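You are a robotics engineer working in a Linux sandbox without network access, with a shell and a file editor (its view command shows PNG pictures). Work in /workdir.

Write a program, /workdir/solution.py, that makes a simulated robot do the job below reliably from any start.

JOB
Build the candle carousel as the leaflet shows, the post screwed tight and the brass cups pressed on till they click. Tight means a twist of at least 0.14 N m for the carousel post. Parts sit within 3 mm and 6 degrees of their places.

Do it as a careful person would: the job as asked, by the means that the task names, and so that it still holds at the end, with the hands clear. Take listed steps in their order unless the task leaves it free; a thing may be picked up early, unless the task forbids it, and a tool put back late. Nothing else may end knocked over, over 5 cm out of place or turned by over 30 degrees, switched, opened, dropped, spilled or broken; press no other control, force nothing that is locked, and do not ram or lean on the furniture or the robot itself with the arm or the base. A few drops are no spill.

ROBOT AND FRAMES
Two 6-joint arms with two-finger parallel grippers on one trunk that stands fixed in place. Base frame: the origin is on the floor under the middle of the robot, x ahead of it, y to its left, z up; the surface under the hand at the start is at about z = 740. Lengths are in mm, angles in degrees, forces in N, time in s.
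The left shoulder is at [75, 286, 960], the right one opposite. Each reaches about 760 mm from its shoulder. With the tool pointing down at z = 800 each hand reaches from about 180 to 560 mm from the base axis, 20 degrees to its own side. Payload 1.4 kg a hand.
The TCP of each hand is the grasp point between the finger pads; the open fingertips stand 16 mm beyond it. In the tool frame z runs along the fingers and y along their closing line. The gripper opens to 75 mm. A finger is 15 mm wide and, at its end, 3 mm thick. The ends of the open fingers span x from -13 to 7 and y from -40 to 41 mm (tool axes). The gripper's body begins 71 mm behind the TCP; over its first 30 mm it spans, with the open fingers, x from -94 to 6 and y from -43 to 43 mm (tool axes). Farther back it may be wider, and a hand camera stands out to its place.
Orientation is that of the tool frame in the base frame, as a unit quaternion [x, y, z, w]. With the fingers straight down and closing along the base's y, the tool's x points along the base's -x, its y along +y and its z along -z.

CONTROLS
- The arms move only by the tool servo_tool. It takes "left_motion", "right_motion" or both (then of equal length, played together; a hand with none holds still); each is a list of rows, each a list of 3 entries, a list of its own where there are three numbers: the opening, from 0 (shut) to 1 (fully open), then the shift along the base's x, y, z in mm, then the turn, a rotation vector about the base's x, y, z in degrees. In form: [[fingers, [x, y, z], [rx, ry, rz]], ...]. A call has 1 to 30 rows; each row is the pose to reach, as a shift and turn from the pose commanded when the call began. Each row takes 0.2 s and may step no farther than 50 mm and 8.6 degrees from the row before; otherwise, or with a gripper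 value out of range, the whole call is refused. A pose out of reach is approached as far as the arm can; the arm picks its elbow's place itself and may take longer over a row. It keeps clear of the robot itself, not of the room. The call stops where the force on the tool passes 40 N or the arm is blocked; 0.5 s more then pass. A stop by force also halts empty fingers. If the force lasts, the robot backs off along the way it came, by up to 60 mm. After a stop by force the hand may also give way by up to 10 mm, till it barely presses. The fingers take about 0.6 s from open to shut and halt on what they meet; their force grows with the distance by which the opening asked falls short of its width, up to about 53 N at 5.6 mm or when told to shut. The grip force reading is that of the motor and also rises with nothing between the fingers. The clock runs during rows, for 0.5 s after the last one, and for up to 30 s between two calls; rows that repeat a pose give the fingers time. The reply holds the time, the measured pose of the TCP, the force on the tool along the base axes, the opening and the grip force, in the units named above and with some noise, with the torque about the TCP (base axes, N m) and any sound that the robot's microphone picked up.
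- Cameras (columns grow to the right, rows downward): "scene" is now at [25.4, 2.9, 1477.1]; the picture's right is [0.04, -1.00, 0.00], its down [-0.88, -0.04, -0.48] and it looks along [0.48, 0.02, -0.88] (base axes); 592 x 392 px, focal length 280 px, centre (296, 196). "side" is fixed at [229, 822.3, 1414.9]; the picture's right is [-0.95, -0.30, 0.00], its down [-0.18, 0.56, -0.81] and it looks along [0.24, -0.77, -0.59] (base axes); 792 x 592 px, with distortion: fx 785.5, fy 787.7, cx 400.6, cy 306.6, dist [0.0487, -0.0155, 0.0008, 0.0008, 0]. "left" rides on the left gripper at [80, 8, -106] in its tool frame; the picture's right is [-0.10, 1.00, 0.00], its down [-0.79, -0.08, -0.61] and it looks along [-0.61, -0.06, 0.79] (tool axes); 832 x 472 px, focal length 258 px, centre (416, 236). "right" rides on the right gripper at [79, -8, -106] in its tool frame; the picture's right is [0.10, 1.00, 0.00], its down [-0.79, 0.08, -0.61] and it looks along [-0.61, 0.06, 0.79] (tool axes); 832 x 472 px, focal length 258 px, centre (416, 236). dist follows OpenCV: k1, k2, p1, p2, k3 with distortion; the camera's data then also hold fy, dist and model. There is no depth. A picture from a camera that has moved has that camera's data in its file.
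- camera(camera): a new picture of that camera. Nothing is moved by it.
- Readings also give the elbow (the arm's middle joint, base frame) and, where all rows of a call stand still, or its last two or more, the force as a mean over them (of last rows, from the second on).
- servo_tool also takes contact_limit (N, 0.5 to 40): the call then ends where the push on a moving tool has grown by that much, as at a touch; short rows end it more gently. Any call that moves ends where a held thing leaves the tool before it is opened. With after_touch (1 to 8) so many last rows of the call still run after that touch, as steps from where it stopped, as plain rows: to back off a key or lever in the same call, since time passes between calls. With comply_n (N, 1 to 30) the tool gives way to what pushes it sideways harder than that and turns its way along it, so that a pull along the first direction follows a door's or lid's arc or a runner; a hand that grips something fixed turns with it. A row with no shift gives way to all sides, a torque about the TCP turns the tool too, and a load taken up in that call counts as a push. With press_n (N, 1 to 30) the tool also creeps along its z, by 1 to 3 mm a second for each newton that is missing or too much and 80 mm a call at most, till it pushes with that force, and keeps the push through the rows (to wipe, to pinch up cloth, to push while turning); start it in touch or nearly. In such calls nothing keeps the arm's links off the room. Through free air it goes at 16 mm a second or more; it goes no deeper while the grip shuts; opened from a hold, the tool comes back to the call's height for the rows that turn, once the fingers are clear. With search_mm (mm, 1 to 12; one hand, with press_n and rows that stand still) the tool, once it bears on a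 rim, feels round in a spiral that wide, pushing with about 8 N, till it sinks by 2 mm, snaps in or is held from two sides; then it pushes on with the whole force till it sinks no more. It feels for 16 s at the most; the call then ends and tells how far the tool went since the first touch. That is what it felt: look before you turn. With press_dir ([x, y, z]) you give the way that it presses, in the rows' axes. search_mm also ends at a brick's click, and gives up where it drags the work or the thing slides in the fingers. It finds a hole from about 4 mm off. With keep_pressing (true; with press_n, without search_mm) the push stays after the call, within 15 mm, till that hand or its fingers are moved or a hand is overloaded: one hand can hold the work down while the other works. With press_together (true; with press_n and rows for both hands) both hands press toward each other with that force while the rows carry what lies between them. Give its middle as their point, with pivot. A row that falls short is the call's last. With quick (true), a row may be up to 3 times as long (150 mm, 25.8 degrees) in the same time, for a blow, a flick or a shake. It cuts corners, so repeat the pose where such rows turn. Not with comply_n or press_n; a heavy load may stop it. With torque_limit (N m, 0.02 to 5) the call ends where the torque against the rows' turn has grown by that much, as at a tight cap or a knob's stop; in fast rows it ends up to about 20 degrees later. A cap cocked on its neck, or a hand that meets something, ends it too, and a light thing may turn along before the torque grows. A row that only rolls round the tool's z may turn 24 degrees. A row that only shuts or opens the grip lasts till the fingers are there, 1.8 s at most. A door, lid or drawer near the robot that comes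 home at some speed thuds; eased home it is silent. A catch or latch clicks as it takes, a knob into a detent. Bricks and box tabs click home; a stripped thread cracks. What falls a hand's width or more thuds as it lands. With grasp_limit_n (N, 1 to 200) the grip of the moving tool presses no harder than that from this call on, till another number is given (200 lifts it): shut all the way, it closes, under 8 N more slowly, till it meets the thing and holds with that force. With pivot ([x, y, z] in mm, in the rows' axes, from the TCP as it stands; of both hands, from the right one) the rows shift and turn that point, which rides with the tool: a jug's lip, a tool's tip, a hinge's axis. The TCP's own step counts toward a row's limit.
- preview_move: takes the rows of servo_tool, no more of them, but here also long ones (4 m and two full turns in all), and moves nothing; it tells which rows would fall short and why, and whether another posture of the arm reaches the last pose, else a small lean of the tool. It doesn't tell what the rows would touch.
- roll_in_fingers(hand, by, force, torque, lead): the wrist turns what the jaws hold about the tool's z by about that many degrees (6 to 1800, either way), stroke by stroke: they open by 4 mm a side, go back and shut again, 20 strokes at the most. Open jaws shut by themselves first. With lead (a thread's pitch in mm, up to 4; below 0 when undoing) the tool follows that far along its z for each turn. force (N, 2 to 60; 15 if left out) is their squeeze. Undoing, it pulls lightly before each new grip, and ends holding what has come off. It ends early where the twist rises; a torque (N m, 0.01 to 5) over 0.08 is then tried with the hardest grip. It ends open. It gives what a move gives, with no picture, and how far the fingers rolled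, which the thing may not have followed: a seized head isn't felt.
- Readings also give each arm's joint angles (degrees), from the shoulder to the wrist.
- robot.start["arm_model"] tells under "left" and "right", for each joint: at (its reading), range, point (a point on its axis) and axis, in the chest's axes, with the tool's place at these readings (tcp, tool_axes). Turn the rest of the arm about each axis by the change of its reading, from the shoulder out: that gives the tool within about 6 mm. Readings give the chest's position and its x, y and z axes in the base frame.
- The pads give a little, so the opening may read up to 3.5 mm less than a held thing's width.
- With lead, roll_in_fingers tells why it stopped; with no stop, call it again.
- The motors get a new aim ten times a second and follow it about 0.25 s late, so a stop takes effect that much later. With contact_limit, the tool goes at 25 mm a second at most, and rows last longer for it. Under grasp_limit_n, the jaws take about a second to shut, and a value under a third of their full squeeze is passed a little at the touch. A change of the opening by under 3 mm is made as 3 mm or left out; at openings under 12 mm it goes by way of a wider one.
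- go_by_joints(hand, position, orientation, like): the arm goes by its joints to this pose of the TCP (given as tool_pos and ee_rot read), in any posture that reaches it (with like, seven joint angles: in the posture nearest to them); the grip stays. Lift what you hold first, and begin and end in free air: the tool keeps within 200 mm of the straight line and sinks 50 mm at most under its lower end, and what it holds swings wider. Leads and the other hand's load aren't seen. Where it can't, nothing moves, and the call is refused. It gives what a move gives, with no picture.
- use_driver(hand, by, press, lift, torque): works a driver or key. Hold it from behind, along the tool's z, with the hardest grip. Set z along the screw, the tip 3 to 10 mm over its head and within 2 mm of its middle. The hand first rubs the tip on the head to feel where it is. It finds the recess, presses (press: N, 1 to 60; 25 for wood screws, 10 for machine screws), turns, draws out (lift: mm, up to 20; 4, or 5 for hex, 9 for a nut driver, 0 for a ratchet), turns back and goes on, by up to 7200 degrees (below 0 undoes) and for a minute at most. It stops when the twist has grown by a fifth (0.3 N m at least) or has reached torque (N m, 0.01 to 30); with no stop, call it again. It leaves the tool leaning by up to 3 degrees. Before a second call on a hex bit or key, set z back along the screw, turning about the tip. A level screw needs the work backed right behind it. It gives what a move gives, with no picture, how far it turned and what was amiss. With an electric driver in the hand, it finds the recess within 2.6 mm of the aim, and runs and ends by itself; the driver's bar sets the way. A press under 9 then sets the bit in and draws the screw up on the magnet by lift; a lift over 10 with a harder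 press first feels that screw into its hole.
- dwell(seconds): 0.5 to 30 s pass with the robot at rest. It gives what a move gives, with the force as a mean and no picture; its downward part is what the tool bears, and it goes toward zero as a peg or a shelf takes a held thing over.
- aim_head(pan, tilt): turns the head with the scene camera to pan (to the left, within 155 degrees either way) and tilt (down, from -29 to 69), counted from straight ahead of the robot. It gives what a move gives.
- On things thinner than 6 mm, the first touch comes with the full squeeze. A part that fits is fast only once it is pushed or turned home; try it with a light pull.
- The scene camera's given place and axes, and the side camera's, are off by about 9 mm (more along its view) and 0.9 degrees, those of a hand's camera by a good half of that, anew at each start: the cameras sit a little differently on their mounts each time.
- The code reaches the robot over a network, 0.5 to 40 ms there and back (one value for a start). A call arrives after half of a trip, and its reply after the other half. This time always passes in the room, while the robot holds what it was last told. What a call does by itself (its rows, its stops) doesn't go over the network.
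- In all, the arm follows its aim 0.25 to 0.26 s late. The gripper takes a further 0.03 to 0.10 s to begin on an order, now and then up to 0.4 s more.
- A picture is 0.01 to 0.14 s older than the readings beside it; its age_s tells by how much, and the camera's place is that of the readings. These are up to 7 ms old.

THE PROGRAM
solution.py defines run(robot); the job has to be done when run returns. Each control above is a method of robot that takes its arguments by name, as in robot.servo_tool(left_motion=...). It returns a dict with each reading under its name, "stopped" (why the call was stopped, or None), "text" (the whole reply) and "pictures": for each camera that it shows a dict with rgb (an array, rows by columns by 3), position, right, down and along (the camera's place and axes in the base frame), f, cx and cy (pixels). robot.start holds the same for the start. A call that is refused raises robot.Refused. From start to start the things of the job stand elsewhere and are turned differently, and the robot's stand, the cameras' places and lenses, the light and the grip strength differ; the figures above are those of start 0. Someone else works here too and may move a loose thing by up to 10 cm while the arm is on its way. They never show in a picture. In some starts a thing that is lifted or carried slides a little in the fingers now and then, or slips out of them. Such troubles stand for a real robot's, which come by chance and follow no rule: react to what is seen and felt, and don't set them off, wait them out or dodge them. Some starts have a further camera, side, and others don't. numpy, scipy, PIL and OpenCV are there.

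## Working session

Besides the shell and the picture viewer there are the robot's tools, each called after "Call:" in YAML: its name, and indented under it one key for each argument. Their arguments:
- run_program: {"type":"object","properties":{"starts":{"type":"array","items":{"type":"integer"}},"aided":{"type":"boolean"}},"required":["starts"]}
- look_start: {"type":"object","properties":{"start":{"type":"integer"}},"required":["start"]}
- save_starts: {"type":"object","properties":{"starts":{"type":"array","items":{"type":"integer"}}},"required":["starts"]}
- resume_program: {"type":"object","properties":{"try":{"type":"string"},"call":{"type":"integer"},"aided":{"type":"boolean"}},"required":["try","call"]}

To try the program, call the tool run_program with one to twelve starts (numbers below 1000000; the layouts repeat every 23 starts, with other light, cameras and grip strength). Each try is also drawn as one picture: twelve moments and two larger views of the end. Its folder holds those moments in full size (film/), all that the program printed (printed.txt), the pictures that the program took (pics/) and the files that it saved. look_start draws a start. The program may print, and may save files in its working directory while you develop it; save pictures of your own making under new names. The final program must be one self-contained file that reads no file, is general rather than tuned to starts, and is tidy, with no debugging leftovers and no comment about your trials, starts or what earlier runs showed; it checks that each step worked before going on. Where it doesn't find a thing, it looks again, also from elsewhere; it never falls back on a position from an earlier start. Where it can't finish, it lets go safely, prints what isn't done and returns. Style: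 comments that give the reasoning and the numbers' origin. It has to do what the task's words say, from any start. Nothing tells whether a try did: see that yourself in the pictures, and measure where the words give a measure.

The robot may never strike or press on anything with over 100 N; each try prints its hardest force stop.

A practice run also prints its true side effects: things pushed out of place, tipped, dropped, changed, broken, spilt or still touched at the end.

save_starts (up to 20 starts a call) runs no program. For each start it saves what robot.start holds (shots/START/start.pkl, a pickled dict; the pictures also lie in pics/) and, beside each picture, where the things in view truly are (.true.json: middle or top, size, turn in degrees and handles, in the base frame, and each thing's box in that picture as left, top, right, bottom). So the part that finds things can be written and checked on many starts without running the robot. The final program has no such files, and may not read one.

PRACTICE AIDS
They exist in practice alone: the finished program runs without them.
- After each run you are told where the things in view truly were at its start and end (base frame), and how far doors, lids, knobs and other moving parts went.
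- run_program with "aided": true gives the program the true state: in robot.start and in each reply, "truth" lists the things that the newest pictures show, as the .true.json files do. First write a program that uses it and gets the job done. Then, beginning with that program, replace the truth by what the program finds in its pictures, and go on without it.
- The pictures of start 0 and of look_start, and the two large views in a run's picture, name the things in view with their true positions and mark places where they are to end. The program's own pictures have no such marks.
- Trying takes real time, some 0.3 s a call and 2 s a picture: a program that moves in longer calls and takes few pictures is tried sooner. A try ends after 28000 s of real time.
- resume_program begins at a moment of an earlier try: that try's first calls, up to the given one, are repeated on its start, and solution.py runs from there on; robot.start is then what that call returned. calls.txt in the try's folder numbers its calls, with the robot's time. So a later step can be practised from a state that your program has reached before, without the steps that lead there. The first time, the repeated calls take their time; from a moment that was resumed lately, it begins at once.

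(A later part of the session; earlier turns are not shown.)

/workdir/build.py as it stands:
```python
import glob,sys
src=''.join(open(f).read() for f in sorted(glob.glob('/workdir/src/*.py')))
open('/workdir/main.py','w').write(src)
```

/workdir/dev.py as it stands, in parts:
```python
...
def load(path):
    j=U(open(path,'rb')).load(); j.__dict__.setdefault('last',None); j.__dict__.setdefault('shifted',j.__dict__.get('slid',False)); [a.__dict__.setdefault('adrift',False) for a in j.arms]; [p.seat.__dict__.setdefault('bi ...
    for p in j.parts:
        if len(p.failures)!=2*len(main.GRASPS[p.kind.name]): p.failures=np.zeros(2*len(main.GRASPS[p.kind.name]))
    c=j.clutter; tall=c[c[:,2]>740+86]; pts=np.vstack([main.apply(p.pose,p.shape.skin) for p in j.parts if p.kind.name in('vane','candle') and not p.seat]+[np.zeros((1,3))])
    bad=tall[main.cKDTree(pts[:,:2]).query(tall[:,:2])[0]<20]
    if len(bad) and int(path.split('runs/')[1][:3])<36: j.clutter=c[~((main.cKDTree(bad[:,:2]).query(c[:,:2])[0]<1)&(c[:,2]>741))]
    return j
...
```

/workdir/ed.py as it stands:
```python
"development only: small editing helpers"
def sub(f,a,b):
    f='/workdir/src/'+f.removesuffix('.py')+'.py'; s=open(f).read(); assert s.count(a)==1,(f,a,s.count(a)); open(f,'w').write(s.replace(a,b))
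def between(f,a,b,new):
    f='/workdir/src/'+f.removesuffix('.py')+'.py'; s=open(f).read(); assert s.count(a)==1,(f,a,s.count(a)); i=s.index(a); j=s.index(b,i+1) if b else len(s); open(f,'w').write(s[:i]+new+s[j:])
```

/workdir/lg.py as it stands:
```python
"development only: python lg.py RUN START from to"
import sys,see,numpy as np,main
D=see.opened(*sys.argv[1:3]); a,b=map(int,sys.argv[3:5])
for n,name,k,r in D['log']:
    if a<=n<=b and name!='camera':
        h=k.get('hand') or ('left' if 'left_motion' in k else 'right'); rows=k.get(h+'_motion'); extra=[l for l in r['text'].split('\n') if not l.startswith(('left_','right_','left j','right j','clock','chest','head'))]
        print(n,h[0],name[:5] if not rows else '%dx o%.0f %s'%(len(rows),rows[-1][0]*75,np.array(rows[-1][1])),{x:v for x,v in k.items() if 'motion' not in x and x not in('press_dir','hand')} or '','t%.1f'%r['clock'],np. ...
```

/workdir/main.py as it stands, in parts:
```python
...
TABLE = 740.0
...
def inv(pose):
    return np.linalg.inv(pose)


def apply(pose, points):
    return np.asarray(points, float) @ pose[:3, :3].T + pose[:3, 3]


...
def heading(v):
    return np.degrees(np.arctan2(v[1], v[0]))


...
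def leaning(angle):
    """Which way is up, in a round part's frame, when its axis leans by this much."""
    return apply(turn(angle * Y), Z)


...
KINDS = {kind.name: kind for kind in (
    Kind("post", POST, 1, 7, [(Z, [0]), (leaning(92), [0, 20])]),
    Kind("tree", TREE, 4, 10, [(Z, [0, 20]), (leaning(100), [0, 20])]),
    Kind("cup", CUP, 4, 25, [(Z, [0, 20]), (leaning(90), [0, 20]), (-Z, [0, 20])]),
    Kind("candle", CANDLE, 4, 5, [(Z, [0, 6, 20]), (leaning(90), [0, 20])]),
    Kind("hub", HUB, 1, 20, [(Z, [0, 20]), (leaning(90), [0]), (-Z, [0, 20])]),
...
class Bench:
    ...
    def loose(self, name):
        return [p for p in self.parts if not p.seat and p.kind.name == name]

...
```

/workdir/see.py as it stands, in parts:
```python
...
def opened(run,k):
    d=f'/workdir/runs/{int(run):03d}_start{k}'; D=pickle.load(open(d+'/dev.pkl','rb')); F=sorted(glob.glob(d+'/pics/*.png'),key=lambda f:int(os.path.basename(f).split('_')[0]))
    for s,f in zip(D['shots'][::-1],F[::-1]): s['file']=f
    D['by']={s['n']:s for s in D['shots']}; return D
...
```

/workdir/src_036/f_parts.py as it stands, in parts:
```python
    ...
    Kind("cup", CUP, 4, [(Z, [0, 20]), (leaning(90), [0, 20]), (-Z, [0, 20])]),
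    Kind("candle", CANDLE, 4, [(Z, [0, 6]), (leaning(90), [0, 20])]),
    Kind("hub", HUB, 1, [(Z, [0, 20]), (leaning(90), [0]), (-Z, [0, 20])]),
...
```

```bash
cd /workdir && export OMP_NUM_THREADS=1 OPENBLAS_NUM_THREADS=1 && cat > hd.py <<'EOF'
"development only: held fits in the tool frame: python hd.py RUN START from to"
from off import *
import see,sys
D=see.opened(*sys.argv[1:3]); a,b=map(int,sys.argv[3:5])
for s in D['shots']:
    if a<=s['n']<=b and s['tag']!='pictures':
        F=[f for f in s['fits'] if f['shape']==s['fits'][0]['shape']]
        def d(p): h=inv(s['tool'])@p; return '%s p%.0f r%.0f'%(h[:3,3],heading([-h[2,2],h[0,2]]),np.degrees(np.arcsin(h[1,2])))
        print(s['n'],s['tag'][:5],F[0]['shape'],'prior',d(F[0]['prior']),*['| %s %.2f/%d'%(d(f['pose']),f['share'],f['count']) for f in F])
EOF
python hd.py 45 46 415 440; python hd.py 45 47 445 470;  python hd.py 45 50 504 530; python lg.py 45 50 505 516 | cut -c1-150
```

```text
415 insta BASE prior [51.  66.2 53. ] p-31 r1 | [49.8 69.2 53.8] p-30 r1 0.72/894
417 as_pl CANDLE prior [ 34.4  -3.7 104.6] p-20 r0 | [ 35.   -3.3 105.4] p-20 r0 0.59/68 | [ 35.2  -3.4 104.8] p-20 r0 0.62/69
420 as_pl CANDLE prior [15.3 -1.2 50.1] p-20 r0 | [13.6 -1.7 52.4] p-20 r0 0.62/92
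428 obser CANDLE prior [ 8.3  0.  36.1] p-20 r0 | [ 9.  -0.2 36. ] p-21 r0 0.58/31 | [14.5 -0.4 43.2] p-25 r0 0.88/43 | [11.9 -0.4 39.4] p-23 r0 0.65/37
430 obser CANDLE prior [14.5 -0.4 43.2] p-25 r0 | [14.4 -0.3 43. ] p-25 r-0 0.70/43 | [14.9 -0.4 42. ] p-26 r0 0.70/43 | [14.8 -0.4 42.2] p-26 r-0 0.67/43
432 obser CANDLE prior [14.5 -0.4 43.2] p-25 r0 | [14.4 -0.2 43.1] p-24 r0 0.67/42 | [12.1  0.  47.1] p-15 r-0 0.77/43 | [12.1  0.  47. ] p-15 r-0 0.75/44
436 obser CANDLE prior [14.5 -0.4 43.2] p-25 r0 | [14.2 -0.3 43.2] p-24 r0 0.64/42 | [11.9  0.  47.1] p-15 r-0 0.73/44 | [12.  -0.  47.1] p-15 r0 0.74/43
440 obser CANDLE prior [14.5 -0.4 43.2] p-25 r0 | [14.3 -0.3 43.2] p-24 r0 0.64/42 | [12.1  0.  47. ] p-15 r-0 0.72/43 | [12.1  0.  47.1] p-15 r-0 0.73/44
445 insta BASE prior [ -2.6 -76.2 103.6] p-13 r-0 | [ -3.2 -75.1 103.6] p-13 r-0 0.84/827
447 as_pl CANDLE prior [ 35.5  -4.1 115.1] p-20 r0 | [ 35.5  -8.6 116.1] p-20 r0 0.87/45 | [ 34.9  -8.4 117. ] p-20 r0 0.87/45
450 as_pl CANDLE prior [13.  -0.2 50.1] p-20 r0 | [ 9.8  0.  52.7] p-20 r0 0.89/64
459 obser CANDLE prior [ 9.9  0.  35.6] p-20 r0 | [11.6  0.4 35.2] p-22 r-1 0.78/41
461 obser CANDLE prior [ 9.9  0.  35.6] p-20 r-0 | [11.8  0.4 34.9] p-23 r-0 0.79/42
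463 obser CANDLE prior [ 9.9  0.  35.6] p-20 r-0 | [11.4 -0.2 35.4] p-22 r-0 0.51/41 | [ 7.8  0.4 42.8] p-17 r-0 0.69/42 | [10.1  0.3 38.4] p-21 r-1 0.88/42
467 obser CANDLE prior [10.1  0.3 38.4] p-21 r-1 | [ 9.8  0.4 38.6] p-21 r-1 0.71/24
504 insta BASE prior [ 40.6 -71.1  57.8] p-21 r-0 | [ 40.2 -71.1  57. ] p-21 r-0 0.74/942
507 as_pl CANDLE prior [ 37.4  -0.6 107.9] p-20 r0 | [ 37.8   0.4 108.7] p-20 r0 0.61/72 | [ 38.    0.5 108.3] p-20 r0 0.61/72
510 as_pl CANDLE prior [16.4 -0.2 52.3] p-20 r0 | [17.   0.4 54.6] p-20 r0 0.65/99
516 obser CANDLE prior [ 9.4 -0.  35.9] p-20 r-0 | [10.1  0.3 35.7] p-21 r-0 0.38/45 | [15.9 -0.2 42. ] p-21 r1 0.82/56 | [15.5 -0.2 37. ] p-25 r1 0.55/53
518 obser CANDLE prior [15.9 -0.2 42. ] p-21 r1 | [16.1 -0.2 42.2] p-21 r1 0.80/56
520 obser CANDLE prior [15.9 -0.2 42. ] p-21 r1 | [15.8 -0.3 42.1] p-20 r1 0.75/56
524 obser CANDLE prior [15.9 -0.2 42. ] p-21 r1 | [14.4 -0.3 42.3] p-19 r1 0.66/53 | [13.1 -0.1 44. ] p-16 r-0 0.69/54 | [13.1 -0.2 44. ] p-16 r-0 0.69/54
528 obser CANDLE prior [15.9 -0.2 42. ] p-21 r1 | [14.5 -0.3 42.3] p-19 r1 0.68/56 | [13.5 -0.1 42.9] p-15 r-0 0.74/54 | [13.2 -0.1 43.7] p-16 r-0 0.72/54
505 l 21x o34 [-283.4  375.6  156. ]  t1008.1 [230.5 430.5 980. ] F [1.5 0.2 1.4] Mz 0.0 w 33.8 
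506 r 15x o28 [ 339.2  259.4 -106.7]  t1012.0 [ 569.3 -171.7  873.9] F [-4.7 -1.2 -1.3] Mz -0.06 w 28.1 
508 r 3x o28 [ -0.1   1.1 -15.9]  t1013.7 [ 569.3 -170.8  859.9] F [-5.9 -1.9 -1.2] Mz 0.0 w 28.1 
509 r 5x o28 [ -2.9   1.7 -49.1] {'contact_limit': 20} t1016.4 [ 567.2 -168.9  813.4] F [0.3 0.9 1.1] Mz -0.01 w 28.1 
511 r 2x o28 [-0.2  0.6 -4. ]  t1017.9 [ 566.4 -168.1  807.9] F [2.1 0.2 0.1] Mz 0.02 w 28.1 
512 r 5x o28 [  0.6  -0.2 -13.4] {'contact_limit': 20} t1019.6 [ 567.1 -167.9  795. ] F [-0.3 -0.2  0.2] Mz 0.01 w 28.1 
513 r 2x o0 [0. 0. 0.] {'grasp_limit_n': 30} t1021.5 [ 567.1 -167.7  793.5] F [1.1 0.6 2.5] Mz -0.01 w 13.0 
514 r 3x o0 [ 0.5  0.  29.9]  t1022.9 [ 565.  -168.6  816.8] F [-0.6  0.1 -1. ] Mz 0.03 w 13.0 
515 r 15x o0 [-203.   221.2   35.2]  t1026.7 [364.7  54.1 857. ] F [ 0.7 -0.3  0.9] Mz -0.01 w 13.0 
```

```bash
cd /workdir && export OMP_NUM_THREADS=1 OPENBLAS_NUM_THREADS=1 && python - <<'EOF'
from off import *
import re
for d in sorted(glob.glob('runs/04[0-5]_*/ck_50.pkl')):
    j=dev.load('/workdir/'+d)
    print(d[5:16],*['%s%s'%(n[:2],np.int32(np.round([apply(p.pose,p.shape.corners)[:,2].min()-TABLE for p in j.loose(n)]))) for n in KINDS])
EOF
```

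```text
040_start34 po[0] tr[ 0  0 -1  0] cu[-1 -1  0  0] ca[6 6 6 6] hu[-2] va[-3 -2 -3  0 10 -1]
040_start35 po[-1] tr[0 0 0 0] cu[-1  0 -1  0] ca[6 6 6 6] hu[-2] va[-1 -1 -1 -1 11 10]
040_start37 po[-1] tr[0 0 0 0] cu[-1 -1  0  0] ca[6 6 6 6] hu[-1] va[-1 -2 -1 -2 -2 12]
044_start41 po[-1] tr[ 0  0  0 -1] cu[ 0 -1  0  0] ca[ 6  6  6 20] hu[-2] va[-2 -3 -3 -1 10 11]
044_start43 po[-1] tr[-1 -1  0  0] cu[-1  0 -1 -1] ca[6 6 6 6] hu[0] va[-2 -2 -2 11 10 12]
044_start44 po[-1] tr[0 0 0 0] cu[ 0  0  0 -1] ca[6 6 6 6] hu[-2] va[-3 -2 12 11 11 -1]
044_start45 po[-1] tr[0 0 0 0] cu[0 0 0 0] ca[6 6 6 6] hu[-2] va[ 0 -2 -3 12 12 11]
044_start61 po[-1] tr[0 0 0 0] cu[ 0 -1  0  0] ca[ 6  6 20 20] hu[-1] va[-1 -3 -1 10 11 -1]
044_start62 po[-1] tr[-1  0  0  0] cu[-1  0  0  0] ca[6 6 6 6] hu[-2] va[-3 -2 -2 11 11 -1]
045_start46 po[-1] tr[0 0 0 0] cu[-1  0 -1 -1] ca[ 6 20 20 20] hu[-1] va[-2 -1 -1 -3 -1 -2]
045_start47 po[-1] tr[ 0  0  0 -1] cu[-1  0  0  0] ca[6 6 6 6] hu[-2] va[-2 -1 -2 -1 12 11]
045_start48 po[-1] tr[0 0 0 0] cu[-1 -1 -1 -1] ca[6 6 6 6] hu[-1] va[-3 -3 -1 -1 -2 -1]
045_start49 po[-1] tr[0 0 0 0] cu[ 0 -2 -1  0] ca[ 6  6 20 20] hu[-2] va[-3 -1 -2  9 -2  9]
045_start50 po[-1] tr[0 0 0 0] cu[ 0 -1  0  0] ca[ 6  6  6 20] hu[0] va[ 0 -2 -1 -1 12 -1]
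045_start51 po[-1] tr[ 0 -1  0  0] cu[ 0 -1 -1  0] ca[6 6 6 6] hu[-3] va[-3 -1 -2 -1 10 -3]
045_start52 po[-1] tr[0 0 0 0] cu[-1 -1 -1 -1] ca[ 6  6  6 20] hu[-2] va[-1 -2 -5 -1 -1 10]
045_start53 po[-1] tr[0 0 0 0] cu[ 0 -1  0  0] ca[6 6 6 6] hu[-2] va[-2 -2 -1 -2 -1 -2]
045_start54 po[-1] tr[ 0  0 -1  0] cu[-1 -1 -1 -1] ca[6 6 6 6] hu[-1] va[-2 -3 -1 12 11 10]
045_start55 po[-1] tr[-1  0  0  0] cu[-1 -1  0  0] ca[ 6  6  6 20] hu[-1] va[-1 -1 -1 -1 -1 -2]
```

```bash
cd /workdir && export OMP_NUM_THREADS=1 OPENBLAS_NUM_THREADS=1 && python - <<'EOF'
from ed import *
sub('f_parts','[(Z, [0, 6, 20]), (leaning(90), [0, 20])]','[(Z, [0, 6]), (leaning(90), [0, 20])]')
EOF
python build.py; python lg.py 45 47 446 475 | cut -c1-150; python see.py 45 47 450 459 461 463 467 471 h=70 z=2.8 c=3
```

```text
446 r 22x o28 [ 165.3 -276.6   15.2]  t854.5 [ 541.8 -284.4  864.1] F [0.6 0.6 0.5] Mz 0.0 w 28.1 stops so far: 1
448 r 3x o28 [ -3.5  -2.5 -16. ]  t856.2 [ 539.6 -288.6  846.9] F [ 2.1  0.2 -0.4] Mz 0.04 w 28.1 stops so far: 1
449 r 5x o28 [ -3.1  -2.4 -52.3] {'contact_limit': 20} t859.1 [ 537.2 -290.5  795.5] F [2.9 1.  0.3] Mz -0.02 w 28.1 stops so far: 1
451 r 2x o28 [ 2.4 -3.4 -0.8]  t860.5 [ 536.2 -294.6  791.9] F [-1.1  0.1  0.6] Mz -0.01 w 28.1 stops so far: 1
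452 r 2x o28 [2.8 0.5 0.8]  t861.6 [ 540.6 -294.   793.1] F [-2.4 -0.4  0.3] Mz 0.0 w 28.1 stops so far: 1
453 r 5x o28 [ -1.5  -0.2 -13.9] {'contact_limit': 20} t863.4 [ 539.5 -294.5  781.4] F [ 0.1 -0.6 -0.6] Mz 0.01 w 28.1 stops so far: 1
454 r 2x o28 [ 0.   0.4 -1.8]  t864.5 [ 538.4 -293.1  779.2] F [-3.4 -0.2  0.2] Mz 0.01 w 28.1 stops so far: 1
455 r 2x o28 [ 1.  -0.7 -0.1]  t865.6 [ 538.7 -295.1  778.5] F [-1.  -0.6  0.3] Mz 0.02 w 28.1 stops so far: 1
456 r 2x o0 [0. 0. 0.] {'grasp_limit_n': 30} t867.5 [ 539.9 -294.6  778. ] F [-0.3  0.9  1.5] Mz -0.01 w 13.0 stops so far: 1
457 r 3x o0 [ 0.5 -0.  30. ]  t868.8 [ 538.1 -295.4  802.1] F [-0.9 -0.1 -2.7] Mz -0.01 w 13.0 stops so far: 1
458 r 28x o0 [-88.1 364.1  52.2]  t875.6 [452.1  69.  862.4] F [ 0.1 -0.8  0.7] Mz 0.03 w 13.0 stops so far: 1
460 r 5x o0 [-0.5  0.6  0.3]  t879.6 [449.8  69.5 856. ] F [6.4 5.2 0.2] Mz 0.01 w 13.0 stops so far: 1
462 r 4x o0 [ -0.4  -0.1 -25.3]  t882.0 [450.5  69.5 834.2] F [0.7 0.8 0.7] Mz -0.01 w 13.0 stops so far: 1
464 r 6x o0 [ -0.6  -3.5 -12.4]  t884.4 [449.4  65.7 820.7] F [-3.4 -2.4 -0.5] Mz -0.04 w 13.0 stops so far: 1
465 r 3x o0 [-0.6  0.1 -6. ]  t885.8 [448.8  66.8 820.2] F [3.1 4.1 3. ] Mz -0.02 w 13.0 stops so far: 1
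466 r 3x o0 [ 2.5 -0.9  2.4]  t887.1 [450.6  65.1 820.1] F [-2.3 -2.6  0. ] Mz -0.05 w 13.0 stops so far: 1
468 r 3x o0 [-0.4  0.1 -3.2]  t889.1 [450.  66. 820.] F [1.4 2.2 1.1] Mz 0.02 w 13.0 stops so far: 1
469 r 3x o0 [2.4 0.7 3. ]  t890.4 [452.5  66.2 820.1] F [-0.4 -1.1  0.8] Mz -0.01 w 13.0 stops so far: 1
470 r 3x o0 [-0.9  0.4 -2.8]  t891.7 [452.3  66.5 820. ] F [-0.8 -0.8  1.1] Mz 0.0 w 13.0 stops so far: 1
472 r 3x o0 [-2.4 -2.1  2.7]  t893.5 [452.   66.2 820.3] F [1.3 1.2 1.8] Mz -0.04 w 13.0 stops so far: 1
473 r 3x o0 [-3.2 -0.6  0.6]  t894.9 [451.2  66.6 820.5] F [2.4 1.9 1.1] Mz 0.0 w 13.0 stops so far: 1
474 r 3x o0 [ 0.  -3.5  0.2]  t896.3 [451.2  64.2 820.3] F [1.4 0.7 1.8] Mz -0.01 w 13.0 stops so far: 1
475 r 1x o0 [3.3 4.5 1.8]  t897.2 [450.9  65.  820.5] F [1.3 1.3 1.8] Mz 0.03 w 13.0 stops so far: 1
```

View /workdir/v/a.png

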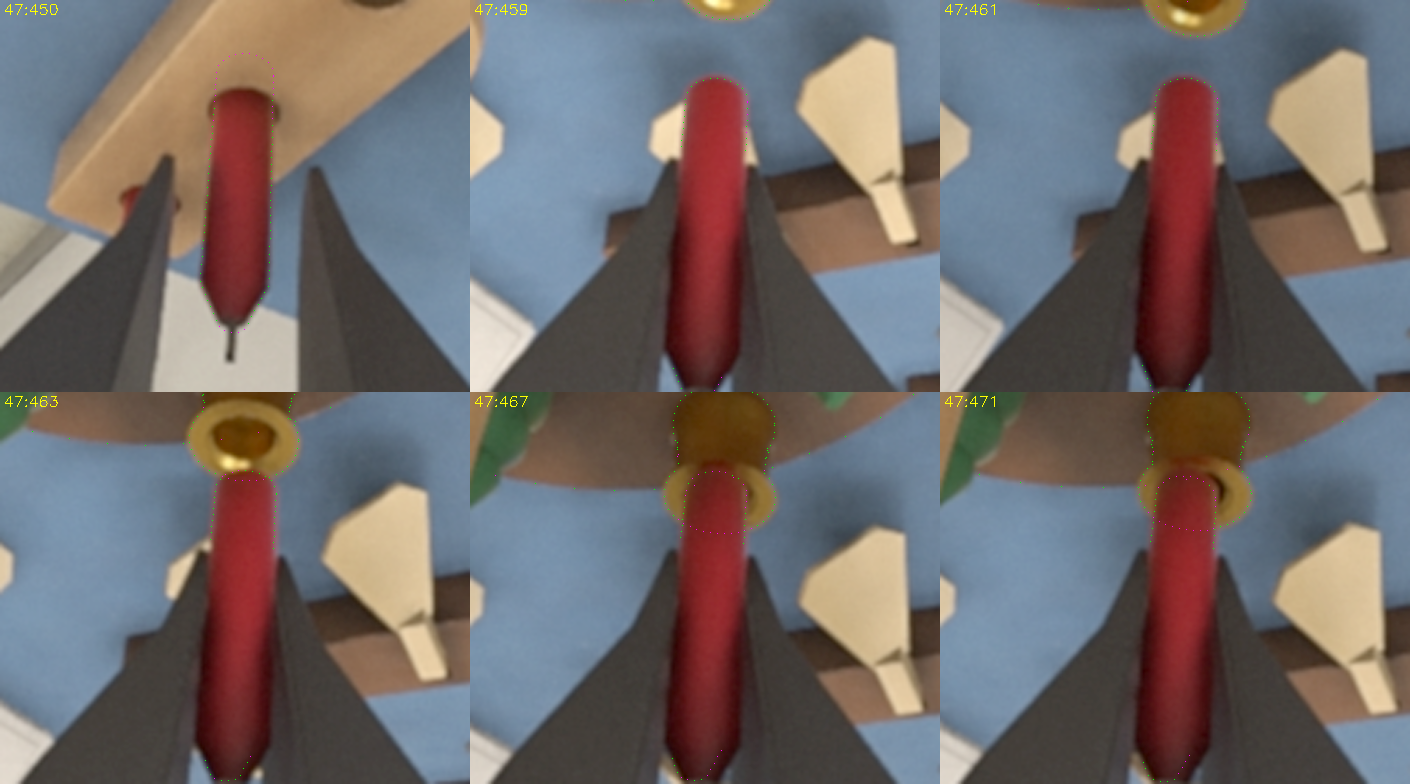

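```bash
cd /workdir && ls && wc -l src/*.py && cat src/a_frames.py src/b_shapes.py src/c_vision.py
```

```text
__pycache__
build.py
cap.txt
col.py
cov.py
cs.py
cz.py
dev.py
dr.py
dz.py
dz2.py
dz3.py
e.py
e1.py
ed.py
exp1.py
exp2.py
exp3.py
exp4.py
exp5.py
f3.py
f4.py
f5.py
f6.py
f7.py
fallback_043.py
fing.py
fit0.py
fit1.py
fit2.py
fl.py
fm.py
fr.py
geo.py
geo1.py
geo2.py
geo3.py
geo4.py
geo5.py
geo6.py
hd.py
hv.py
hy.py
hy2.py
jl.py
k1.py
k2.py
kin0.py
lf.py
lg.py
lg2.py
main.py
mem.py
mg.py
mon.txt
nr.py
o1.txt
o2.txt
o5.py
off.py
pf.py
pics
pr.py
prof.out
rec.py
resume.txt
rp.py
runs
see.py
shots
sl.py
sl2.py
solution.py
src
src_036
src_039
src_043
src_044
start0
stub.py
sv.py
t.py
t2.py
t3.py
t4.py
t5.py
tg.py
tl.py
tr.sh
trk.py
truth.py
ts.py
u.py
u2.py
u3.py
v
vp.py
vw.py
wk.py
wr.py
   109 src/a_frames.py
   149 src/b_shapes.py
   258 src/c_vision.py
   269 src/d_arm.py
   109 src/e_calibrate.py
   205 src/f_parts.py
   175 src/g_world.py
   321 src/h_plan.py
   235 src/i_bench.py
   312 src/j_handle.py
   301 src/k_job.py
  2443 total
"""Builds the candle carousel in the leaflet's order: post, trees, cups, candles, hub, vanes.

The motors' readings miss the true hand by degrees, so everything rests on the hand cameras:
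the arms are first calibrated on the carousel's base, every part is found by fitting its shape
to pictures, and each part is steered onto its seat with both of them in one picture.
Lengths are in mm, angles in degrees, and a pose is a 4 x 4 matrix.
"""
import copy
import itertools
import re
from functools import cache, cached_property

import cv2
import numpy as np
from scipy import ndimage
from scipy.optimize import least_squares
from scipy.spatial import ConvexHull, cKDTree
from scipy.spatial.transform import Rotation


class Trouble(Exception):
    """One attempt at a step went wrong; the caller may look again and retry."""


# ---------------------------------------------------------------------------------------------
# Poses
# ---------------------------------------------------------------------------------------------

X, Y, Z = np.eye(3)
TABLE = 740.0


def norm(v):
    return np.linalg.norm(v, axis=-1)


def unit(v):
    return v / np.maximum(norm(v), 1e-9)[..., None]


def wrap(angle, period=360.0):
    return (angle + period / 2) % period - period / 2


def ramp(x, zero, one):
    return np.clip((x - zero) / (one - zero), 0, 1)


def shift(v):
    pose = np.eye(4)
    pose[:3, 3] = v
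    return pose


def turn(rotvec, about=(0, 0, 0)):
    pose = np.eye(4)
    pose[:3, :3] = cv2.Rodrigues(np.radians(np.asarray(rotvec, float)))[0]
    pose[:3, 3] = about - pose[:3, :3] @ about
    return pose


def twist(step, about):
    """A turn by step[3:] about a point, then a shift by step[:3]."""
    return shift(step[:3]) @ turn(step[3:], about)


def inv(pose):
    return np.linalg.inv(pose)


def apply(pose, points):
    return np.asarray(points, float) @ pose[:3, :3].T + pose[:3, 3]


def ride(poses, points):
    """Points as each of several poses carries them."""
    return np.c_[points[:, :3], np.ones(len(points))] @ poses[..., :3, :].swapaxes(-1, -2)


def rotvec(pose):
    return Rotation.from_matrix(pose[..., :3, :3]).as_rotvec(degrees=True)


def gap(to, start, point=(0, 0, 0)):
    """The twist from one pose to another, about a point given in the body's own frame."""
    return np.r_[apply(to, point) - apply(start, point), rotvec(to @ inv(start))]


def heading(v):
    return np.degrees(np.arctan2(v[1], v[0]))


def angle_between(a, b):
    return np.degrees(np.arctan2(norm(np.cross(a, b)), np.dot(a, b)))


def tilt(pose):
    return angle_between(pose[:3, 2], Z)


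def swing(a, b):
    """The shortest rotation vector that takes direction a to direction b."""
    return unit(np.cross(a, b)) * angle_between(a, b)


def tool_pose(position, yaw=0.0, pitch=0.0, roll=0.0):
    """Fingers down, the camera looking along yaw; pitch leans the fingertips that way."""
    return (shift(position) @ turn(yaw * Z) @ turn(roll * X) @ turn(-pitch * Y)
            @ np.diag([-1.0, 1, -1, 1]))


# ---------------------------------------------------------------------------------------------
# Shapes. All sizes were measured in close pictures. A round part's origin is the middle of its
# underside, with z along its axis.
# ---------------------------------------------------------------------------------------------

def circle(radius, height, count=32, centre=(0, 0)):
    a = np.radians(np.arange(count) * 360 / count)
    return np.c_[centre[0] + radius * np.cos(a), centre[1] + radius * np.sin(a),
                 np.full(count, float(height))]


def lathe(*profile, count=32, centre=(0, 0)):
    """A convex turned piece, from (radius, height) pairs."""
    return np.vstack([circle(r, z, count, centre) for r, z in profile])


def box(xs, ys, zs):
    return np.array(list(itertools.product(xs, ys, zs)), float)


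def polar(radius, angle):
    return radius * np.array([np.cos(np.radians(angle)), np.sin(np.radians(angle))])


class Shape:
    """A union of convex pieces in one colour, perhaps with dark holes that open upwards.

    A `tip` is a thin piece in another colour: it is not looked for, but it is in the way.
    """

    def __init__(self, colour, pieces, mouths=None, tip=np.zeros((0, 3))):
        self.colour, self.pieces, self.mouths, self.tip = colour, pieces, mouths, tip
        self.corners = np.vstack(pieces)
        self.middle = (self.corners.min(0) + self.corners.max(0)) / 2
        self.above, self.within = -np.inf, np.inf  # edges count above this z and within this x

    def sunk(self, depth, within=np.inf):
        """The same shape with its foot that deep in a hole, where no camera sees it."""
        shape = copy.copy(self)
        shape.above, shape.within = self.corners[:, 2].min() + depth, within
        return shape

    @cached_property
    def planes(self):
        return [np.unique(ConvexHull(piece).equations.round(4), axis=0) for piece in self.pieces]

    def distance(self, points):
        """From each point to the shape (a little short near corners); negative inside."""
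        return np.min([(points @ p[:, :3].T + p[:, 3]).max(1) for p in self.planes], axis=0)

    def scatter(self, nearest, farthest, count):
        """Evenly spread points whose distance from the shape lies in a range."""
        points = np.random.default_rng(0).uniform(self.corners.min(0) - farthest,
                                                  self.corners.max(0) + farthest, (40000, 3))
        distance = self.distance(points)
        points = points[(distance > nearest) & (distance < farthest)]
        chosen, apart = [], np.full(len(points), np.inf)
        for _ in range(count):
            chosen.append(points[apart.argmax()])
            apart = np.minimum(apart, norm(points - chosen[-1]))
        return np.array(chosen)

    @cached_property
    def core(self):
        return self.scatter(-99, -0.8, 60)

    @cached_property
    def halo(self):
        return self.scatter(4, 8, 80)

    @cached_property
    def skin(self):
        """Points about 4 mm apart on the surface, for checking clearance."""
        area = sum(ConvexHull(piece).area for piece in self.pieces)
        return np.vstack([self.tip, self.scatter(-1.5, 0.3, min(int(area / 16), 2500))])


class Group:
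    """Shapes that move as one body: the first in its own frame, the others at poses on it."""

    def __init__(self, shape, others):
        self.middle, self.first, self.others = shape.middle, shape, others


def round_mouths(radius, height, centres, count=24):
    return (np.vstack([circle(radius, height, count, c) for c in centres]),
            np.vstack([circle(1, 0, count) for _ in centres]))


def slot_mouths(x0, x1, y, height, poses):
    t, one = np.linspace(0.15, 0.85, 5), np.ones(5)
    points = np.vstack([np.c_[x0 + (x1 - x0) * t, s * y * one, height * one] for s in (-1, 1)]
                       + [np.c_[x * one, y * (2 * t - 1), height * one] for x in (x0, x1)])
    outward = np.repeat([-Y, Y, -X, X], 5, axis=0)
    return (np.vstack([apply(pose, points) for pose in poses]),
            np.vstack([outward @ pose[:3, :3].T for pose in poses]))


def bevelled(xs, ys, zs, bevel=0.6):
    inner = [np.add(span, (bevel, -bevel)) for span in (xs, ys, zs)]
    return np.vstack([box(xs, *inner[1:]), box(inner[0], ys, inner[2]), box(*inner[:2], zs)])


def fingers(width):
    """Both fingers in the tool frame. A station is z, near x, far x and thickness."""
    stations = [(16, 6.5, -3.9, 2.8), (12, 5.6, -7.9, 3.4), (0, 6.8, -18.2, 5.4),
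                (-12, 6.8, -25.4, 7.8), (-30, 6.8, -33.3, 15.4), (-55, 6.8, -52, 25.8)]
    pieces = []
    for side in (-1, 1):
        rings = [np.array([[near, 0, z], [far, 0, z], [near, t, z], [far, min(t, 3 + t / 5), z]])
                 * [1, side, 1] + side * width / 2 * Y for z, near, far, t in stations]
        pieces += [np.vstack(rings[a:b]) for a, b in ((0, 3), (2, 4), (3, 5), (4, 6))]
    return Shape("dark", pieces)


def gripper(width):
    """All of the hand that its own camera sees: fingers, their sliders and the body."""
    slider = width / 2 + 28
    return Shape("dark", fingers(width).pieces + [box((-70, 8), (-slider, slider), (-72, -55)),
                                                  box((-94, 10), (-50, 50), (-125, -62))])


HOLES = [polar(54, 45 + 90 * k) for k in range(4)]
PINS = [polar(78, 90 * k) for k in range(4)]
BASE = Shape("brown", [lathe((98, 0), (100, 2.2), (100, 17), (97, 20), count=96)],
             round_mouths(8.4, 19, HOLES))
PIN = Shape("brass", [lathe((3.9, 0), (3.9, 4), (3.1, 6.1), count=16)])
POST = Shape("beech", [lathe((13, 0), (14, 1), (14, 31), (9, 39)), lathe((9, 39), (7.9, 113.5)),
                       lathe((7.9, 113.5), (10.9, 120.5), (10.9, 123.5))],
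             tip=lathe((6, 125), (3, 131), (3, 138), (3, 145), count=4))
TREE = Shape("green", [lathe((7, 0), (8, 1), (8, 8.5)),
                       lathe((14.3, 8.5), (14.3, 15.7), (9.3, 25.7)),
                       lathe((11.7, 25.7), (11.7, 30.6), (5.9, 38.1)),
                       lathe((8.1, 38.1), (8.1, 39.6), (0.8, 54.2))])
CUP = Shape("brass", [lathe((11.7, 0), (12.4, 0.7), (12.4, 2.6), (10.8, 9)),
                      lathe((10.8, 9), (9.6, 20.7)), lathe((9.6, 20.7), (12.7, 23.4), (12.7, 24.4))])
CANDLE = Shape("red", [lathe((6.3, 0), (7, 0.7), (7, 59.5), (2.6, 69.5))],
               tip=lathe((1, 78), count=2))
SLOTS = [turn(60 * k * Z) for k in range(6)]
HUB = Shape("red", [lathe((16, 0), (28, 5), (28, 30.3), (27.3, 31), count=64)])
SLOTTED_HUB = Shape("red", HUB.pieces, slot_mouths(14.8, 24.15, 3.15, 29.9, SLOTS))
# A vane's origin is where the tenon leaves the bar; x runs out to the blade, the tenon along -z.
VANE = Shape("birch", [
    bevelled((-5.5, 34.3), (-5, 5), (0, 12)),
    np.vstack([box((-4.5, 4.5), (-3, 3), (1, -12)), box((-3.5, 3.5), (-2, 2), (-13,))]),
    apply(shift(6 * Z) @ turn(30 * X), np.vstack([
        box((x,), (-half, half), (-1.2, 1.2)) for x, half in ((28, 7), (85.6, 19), (94.5, 12))]))])


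# ---------------------------------------------------------------------------------------------
# Pictures
# ---------------------------------------------------------------------------------------------

TABLE_RGB = np.float32([95, 122, 150])  # every picture is balanced so that the table has this


def sample(image, uv):
    uv = np.asarray(uv, np.float32)
    return cv2.remap(image, uv[..., 0], uv[..., 1], cv2.INTER_LINEAR,
                     borderMode=cv2.BORDER_REPLICATE)


class Shot:
    """A hand camera's picture, with the true pose of the camera as far as it is known."""

    def __init__(self, picture, eye):
        self.raw, self.eye = picture["rgb"], eye
        self.f = picture["f"]
        self.centre = np.array([picture["cx"], picture["cy"]]) - 0.5
        self.hidden = np.zeros(self.raw.shape[:2], np.uint8)  # 1 where the gripper is
        self.maps = {}

    @cached_property
    def gain(self):
        some = self.raw[::4, ::4].reshape(-1, 3).astype(np.float32)
        blue = some[(some[:, 2] > 1.35 * some[:, 0]) & (some[:, 2] > 1.1 * some[:, 1])
                    & (some[:, 2] > 80)]
        return TABLE_RGB / np.median(blue, axis=0) if len(blue) > 300 else np.float32(1)

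    @cached_property
    def logs(self):
        """log(R/G), log(G/B), which shade hardly changes, and the log of the brightness."""
        r, g, b = cv2.split(np.log(cv2.GaussianBlur(self.raw * self.gain, (0, 0), 0.6) + 4))
        return np.float16([r - g, g - b, np.maximum(np.maximum(r, g), b) - np.log(154)])

    def colour(self, name, uv=None):
        """How well each pixel, or each of the points uv, has a material's colour: 0 to 1."""
        if name not in self.maps:  # kept as bytes, since a survey holds two dozen pictures
            self.maps[name] = np.uint8(255 * COLOURS[name](*np.float32(self.logs)) + 0.5)
        return (self.maps[name] if uv is None else sample(self.maps[name], uv)) / np.float32(255)

    def project(self, points):
        p = (np.asarray(points, float) - self.eye[:3, 3]) @ self.eye[:3, :3]
        return p[..., :2] / np.maximum(p[..., 2:], 1.0) * self.f + self.centre

    def sees(self, uv):
        rows, columns = self.hidden.shape
        inside = (uv > 3).all(-1) & (uv[..., 0] < columns - 4) & (uv[..., 1] < rows - 4)
        return inside & (sample(self.hidden, uv[None])[0] == 0)

    def flat(self, image, height, origin, size, cell):
        """The picture laid onto a level plane; the result's rows run along x."""
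        grid = np.array([[0, cell, origin[0]], [cell, 0, origin[1]], [0, 0, height], [0, 0, 1]])
        lens = np.array([[self.f, 0, self.centre[0]], [0, self.f, self.centre[1]], [0, 0, 1]])
        to_picture = lens @ inv(self.eye)[:3] @ grid
        flat = cv2.warpPerspective(np.asarray(image, np.float32), to_picture, (size[1], size[0]),
                                   flags=cv2.INTER_LINEAR | cv2.WARP_INVERSE_MAP)
        depth = (to_picture[2, 0] * np.arange(size[1]) + to_picture[2, 2]
                 + to_picture[2, 1] * np.arange(size[0])[:, None])
        flat[depth < 20] = 0
        return flat

    def hulls(self, shape, pose):
        return [cv2.convexHull(self.project(apply(pose, piece)).astype(np.float32))[:, 0]
                for piece in shape.pieces]

    def mask(self, shape, pose, grow=0):
        mask = np.zeros(self.hidden.shape, np.uint8)
        for hull in self.hulls(shape, pose):
            cv2.fillConvexPoly(mask, np.int32(np.clip(hull, -3000, 3000) * 8), 1, shift=3)
        return cv2.dilate(mask, np.ones((2 * grow + 1,) * 2, np.uint8)) if grow else mask


def hue(u, v):
    return np.degrees(np.arctan2(u, v))


# u = log(R/G), v = log(G/B), w = log brightness, as Shot.logs gives them. Typical (u, v), read
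# off balanced pictures: table (-.25, -.21), base (.37, .28), post (.27, .40), vane (.11, .30),
# brass (.2, 1), red (1, 0), tree (-.6, .4), fingers and paper (0, 0).
COLOURS = {
    "table": lambda u, v, w: ramp(-u - v, 0.1, 0.3) * ramp(-v, 0.0, 0.1),
    "green": lambda u, v, w: ramp(np.minimum(-u, v + 0.1), 0.08, 0.25),
    "red": lambda u, v, w: ramp(u - 1.2 * np.maximum(v, 0), 0.28, 0.5),
    "brown": lambda u, v, w: (ramp(u + v, 0.1, 0.35) * ramp(hue(u, v), 36, 44)
                              * ramp(hue(u, v), 85, 72)),
    "beech": lambda u, v, w: (ramp(u + v, 0.3, 0.48) * ramp(hue(u, v), 45, 39)
                              * ramp(hue(u, v), 20, 27) * ramp(v, 0.85, 0.65)),
    "birch": lambda u, v, w: (ramp(u + v, 0.12, 0.24) * ramp(hue(u, v), 38, 30)
                              * ramp(hue(u, v), -10, 5) * ramp(v, 0.7, 0.55)),
    "brass": lambda u, v, w: ramp(v - 0.8 * np.abs(u) + 0.18 * ramp(w, -0.5, -0.7), 0.25, 0.45),
    "dark": lambda u, v, w: ramp(w, -0.35, -0.7) * ramp(np.hypot(u, v), 0.26, 0.14),
    "metal": lambda u, v, w: ramp(w, -0.7, -0.35) * ramp(np.hypot(u, v), 0.26, 0.14),
    "shade": lambda u, v, w: ramp(w, 0.5, -3.0),
    # When edges are sought, some other colours count half: a tree is nearly black in the hand's
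    # shadow, and the hub's glow reddens a vane.
    "green edge": lambda u, v, w: np.maximum(COLOURS["green"](u, v, w), ramp(w, -1.0, -1.7) / 2),
    "birch edge": lambda u, v, w: (COLOURS["birch"](u, v, w) + ramp(u + v, 0.12, 0.24)
                                   * ramp(hue(u, v), 68, 58) * ramp(hue(u, v), -10, 5)) / 2,
}
SHADE_CONTRAST = 5.6  # makes a hole of half the brightness count as a full change of colour


def silhouette(shot, shape, pose, spacing=2.5):
    """Points on the outline of a union of convex pieces, and its outward normals there."""
    rings = []
    for piece in shape.pieces:
        uv = shot.project(apply(pose, piece))
        order = cv2.convexHull(uv.astype(np.float32), returnPoints=False)[:, 0]
        corners = uv[order]
        sides = np.roll(corners, -1, axis=0) - corners
        rings.append((piece[order], corners, unit(sides[:, ::-1] * [1, -1]), norm(sides)))
    points, normals = [], []
    for own, (piece, corners, outward, lengths) in enumerate(rings):
        ends = np.r_[0, np.cumsum(lengths)]
        along = np.arange(0.3, ends[-1], max(spacing, ends[-1] / 200))
        k = np.searchsorted(ends, along) - 1
        share = ((along - ends[k]) / lengths[k])[:, None]
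        on = piece[k] * (1 - share) + np.roll(piece, -1, axis=0)[k] * share
        beside = shot.project(apply(pose, on)) + 0.8 * outward[k]
        free = np.ones(len(k), bool)
        for other, (_, corners2, outward2, _) in enumerate(rings):
            if other != own:
                free &= (beside @ outward2.T - (corners2 * outward2).sum(1)).max(1) > 0
        points.append(on[free])
        normals.append(outward[k][free])
    return np.vstack(points), np.vstack(normals)


def mouth_edges(shot, shape, pose):
    """Points round the mouths of holes that face the camera, with normals out of the hole."""
    points, outward = shape.mouths
    world = apply(pose, points)
    facing = unit(shot.eye[:3, 3] - world) @ pose[:3, 2] > 0.25
    along = shot.project(apply(pose, points + 0.1 * np.cross(Z, outward))) - shot.project(world)
    return points[facing], unit(along[:, ::-1] * [-1, 1])[facing]


def seek(shot, uv, normals, colour, reach):
    """Along each normal, the place where a colour ends: offsets in pixels, and weights.

    The colour map only picks the edge. Its exact place is where the picture itself changes
    fastest, which does not depend on thresholds.
    """
    steps = np.arange(-reach - 3, reach + 3.1, 0.5)
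    lines = uv[:, None] + steps[:, None] * normals[:, None]
    beside = 0.8 * normals[:, None, ::-1] * [1, -1]
    strips = [lines - beside, lines, lines + beside]
    rgb = np.mean([sample(shot.raw, strip) for strip in strips], axis=0) * shot.gain
    amount = np.mean([shot.colour(colour, strip) for strip in strips], axis=0)
    amount *= SHADE_CONTRAST if colour == "shade" else 1
    change = norm(ndimage.gaussian_filter1d(rgb, 1.3, axis=1, order=1)) * 2
    fall = ndimage.correlate1d(amount, np.array([1, 1, 1, 1, .5, 0, -.5, -1, -1, -1, -1]) / 4.5,
                               axis=1)
    peak = (change >= np.roll(change, 1, 1)) & (change > np.roll(change, -1, 1))
    merit = (np.clip(fall, 0, 1) * change / (change + 12) * peak * (np.abs(steps) <= reach)
             * np.exp(-0.5 * (steps / reach) ** 2))
    k, rows = np.clip(merit.argmax(1), 1, len(steps) - 2), np.arange(len(uv))
    before, at, after = change[rows, k - 1], change[rows, k], change[rows, k + 1]
    offset = steps[k] + 0.25 * (before - after) / np.minimum(before - 2 * at + after, -1e-6)
    weight = ramp(fall[rows, k], 0.1, 0.4) * ramp(at, 2.5, 10) * (merit[rows, k] > 0)
    return np.where(weight > 0, offset, 0), weight


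def find_edges(shot, shape, pose, reach, covered=None):
    """A shape's edges in a picture: (points on the shape, normals, pixels found, weights)."""
    if isinstance(shape, Group):
        covered = np.zeros(shot.hidden.shape, np.uint8) if covered is None else covered.copy()
        found = []
        for member, at in sorted(shape.others, key=lambda other: norm(
                apply(pose @ other[1], other[0].middle) - shot.eye[:3, 3])):
            points, *rest = find_edges(shot, member, pose @ at, reach, covered)
            found.append((apply(at, points), *rest))
            covered |= shot.mask(member, pose @ at, 1)
        found.append(find_edges(shot, shape.first, pose, reach, covered))
        return [np.concatenate(column) for column in zip(*found)]
    edge = shape.colour + " edge"
    sets = [(*silhouette(shot, shape, pose), edge if edge in COLOURS else shape.colour)]
    if shape.mouths is not None:
        sets.append((*mouth_edges(shot, shape, pose), "shade"))
    found = [(np.zeros((0, 3)), np.zeros((0, 2)), np.zeros((0, 2)), np.zeros(0))]
    for points, normals, colour in sets:
        if not len(points):
            continue
        uv = shot.project(apply(pose, points))
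        seen = shot.sees(uv) & (points[:, 2] > shape.above) & (points[:, 0] < shape.within)
        if covered is not None:
            seen &= sample(covered, uv[None])[0] == 0
        if seen.any():
            offset, weight = seek(shot, uv[seen], normals[seen], colour, reach)
            found.append((points[seen], normals[seen],
                          uv[seen] + offset[:, None] * normals[seen], weight))
    return [np.concatenate(column) for column in zip(*found)]


def edge_equations(shot, pose, edges, about):
    """How far the edges miss (pixels), and how a twist of the shape about a point changes it."""
    points, normals, pixels, _ = edges
    world = apply(pose, points)
    p = (world - shot.eye[:3, 3]) @ shot.eye[:3, :3]
    slope = np.c_[normals, -(normals * p[:, :2]).sum(1) / p[:, 2]] * shot.f / p[:, 2:]
    slope = slope @ shot.eye[:3, :3].T
    miss = ((shot.project(world) - pixels) * normals).sum(1)
    return miss, np.c_[slope, np.radians(np.cross(world - about, slope))]


EDGE_NOISE = 0.7  # pixels; twice the scatter of one point, since neighbours err alike


class Fit:
    """A shape's pose in one or more pictures, found by pulling its edges onto theirs.

    `spread` tells how far the pose may be from `prior` (one sigma: three shifts of the shape's
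    middle and three turns, along `axes`). `share` is the part of the edges in view that lie
    where they should, which tells whether the thing is there at all.
    """

    def __init__(self, shots, shape, prior, spread, reaches=(8, 5, 3, 2, 2), start=None,
                 axes=np.eye(3), covered=None):
        stiffness = np.kron(np.eye(2), axes[:3, :3]) / np.asarray(spread, float)
        stiffness = stiffness @ stiffness.T
        covered = covered or [None] * len(shots)
        pose = prior if start is None else start
        for reach in reaches:
            self.edges = [find_edges(s, shape, pose, reach, c) for s, c in zip(shots, covered)]
            strength = np.concatenate([e[3] for e in self.edges])
            for width in (reach / 2, reach / 3, reach / 4):
                about = apply(pose, shape.middle)
                miss, slope = map(np.concatenate, zip(*(
                    edge_equations(s, pose, e, about) for s, e in zip(shots, self.edges))))
                weight = strength / (1 + (miss / width) ** 2) ** 2 / EDGE_NOISE ** 2
                self.information = slope.T * weight @ slope
                step = np.linalg.solve(
                    self.information + stiffness,
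                    stiffness @ gap(prior, pose, shape.middle) - slope.T @ (weight * miss))
                pose = twist(step, about) @ pose
        self.pose = pose
        self.count = len(miss)
        self.share = ((np.abs(miss) < 1.1) & (strength > 0.2)).sum() / max(len(miss), 20)
        self.doubt = np.sqrt(np.diag(inv(self.information + stiffness)))


def best_turn(shots, shape, pose, period):
    """The pose turned about its own axis so that its holes lie on the darkest places."""
    points, outward = shape.mouths

    def darkness(turned):
        total = 0.0
        for shot in shots:
            inner, outer = (shot.project(apply(turned, points + k * outward)) for k in (-2.5, 3))
            contrast = np.diff(shot.colour("shade", np.array([outer, inner])), axis=0)[0]
            total += np.clip(SHADE_CONTRAST * contrast, -1, 1) @ (shot.sees(inner) & shot.sees(outer))
        return total

    return max((pose @ turn(a * Z) for a in np.arange(-period / 2, period / 2, 2)), key=darkness)
```

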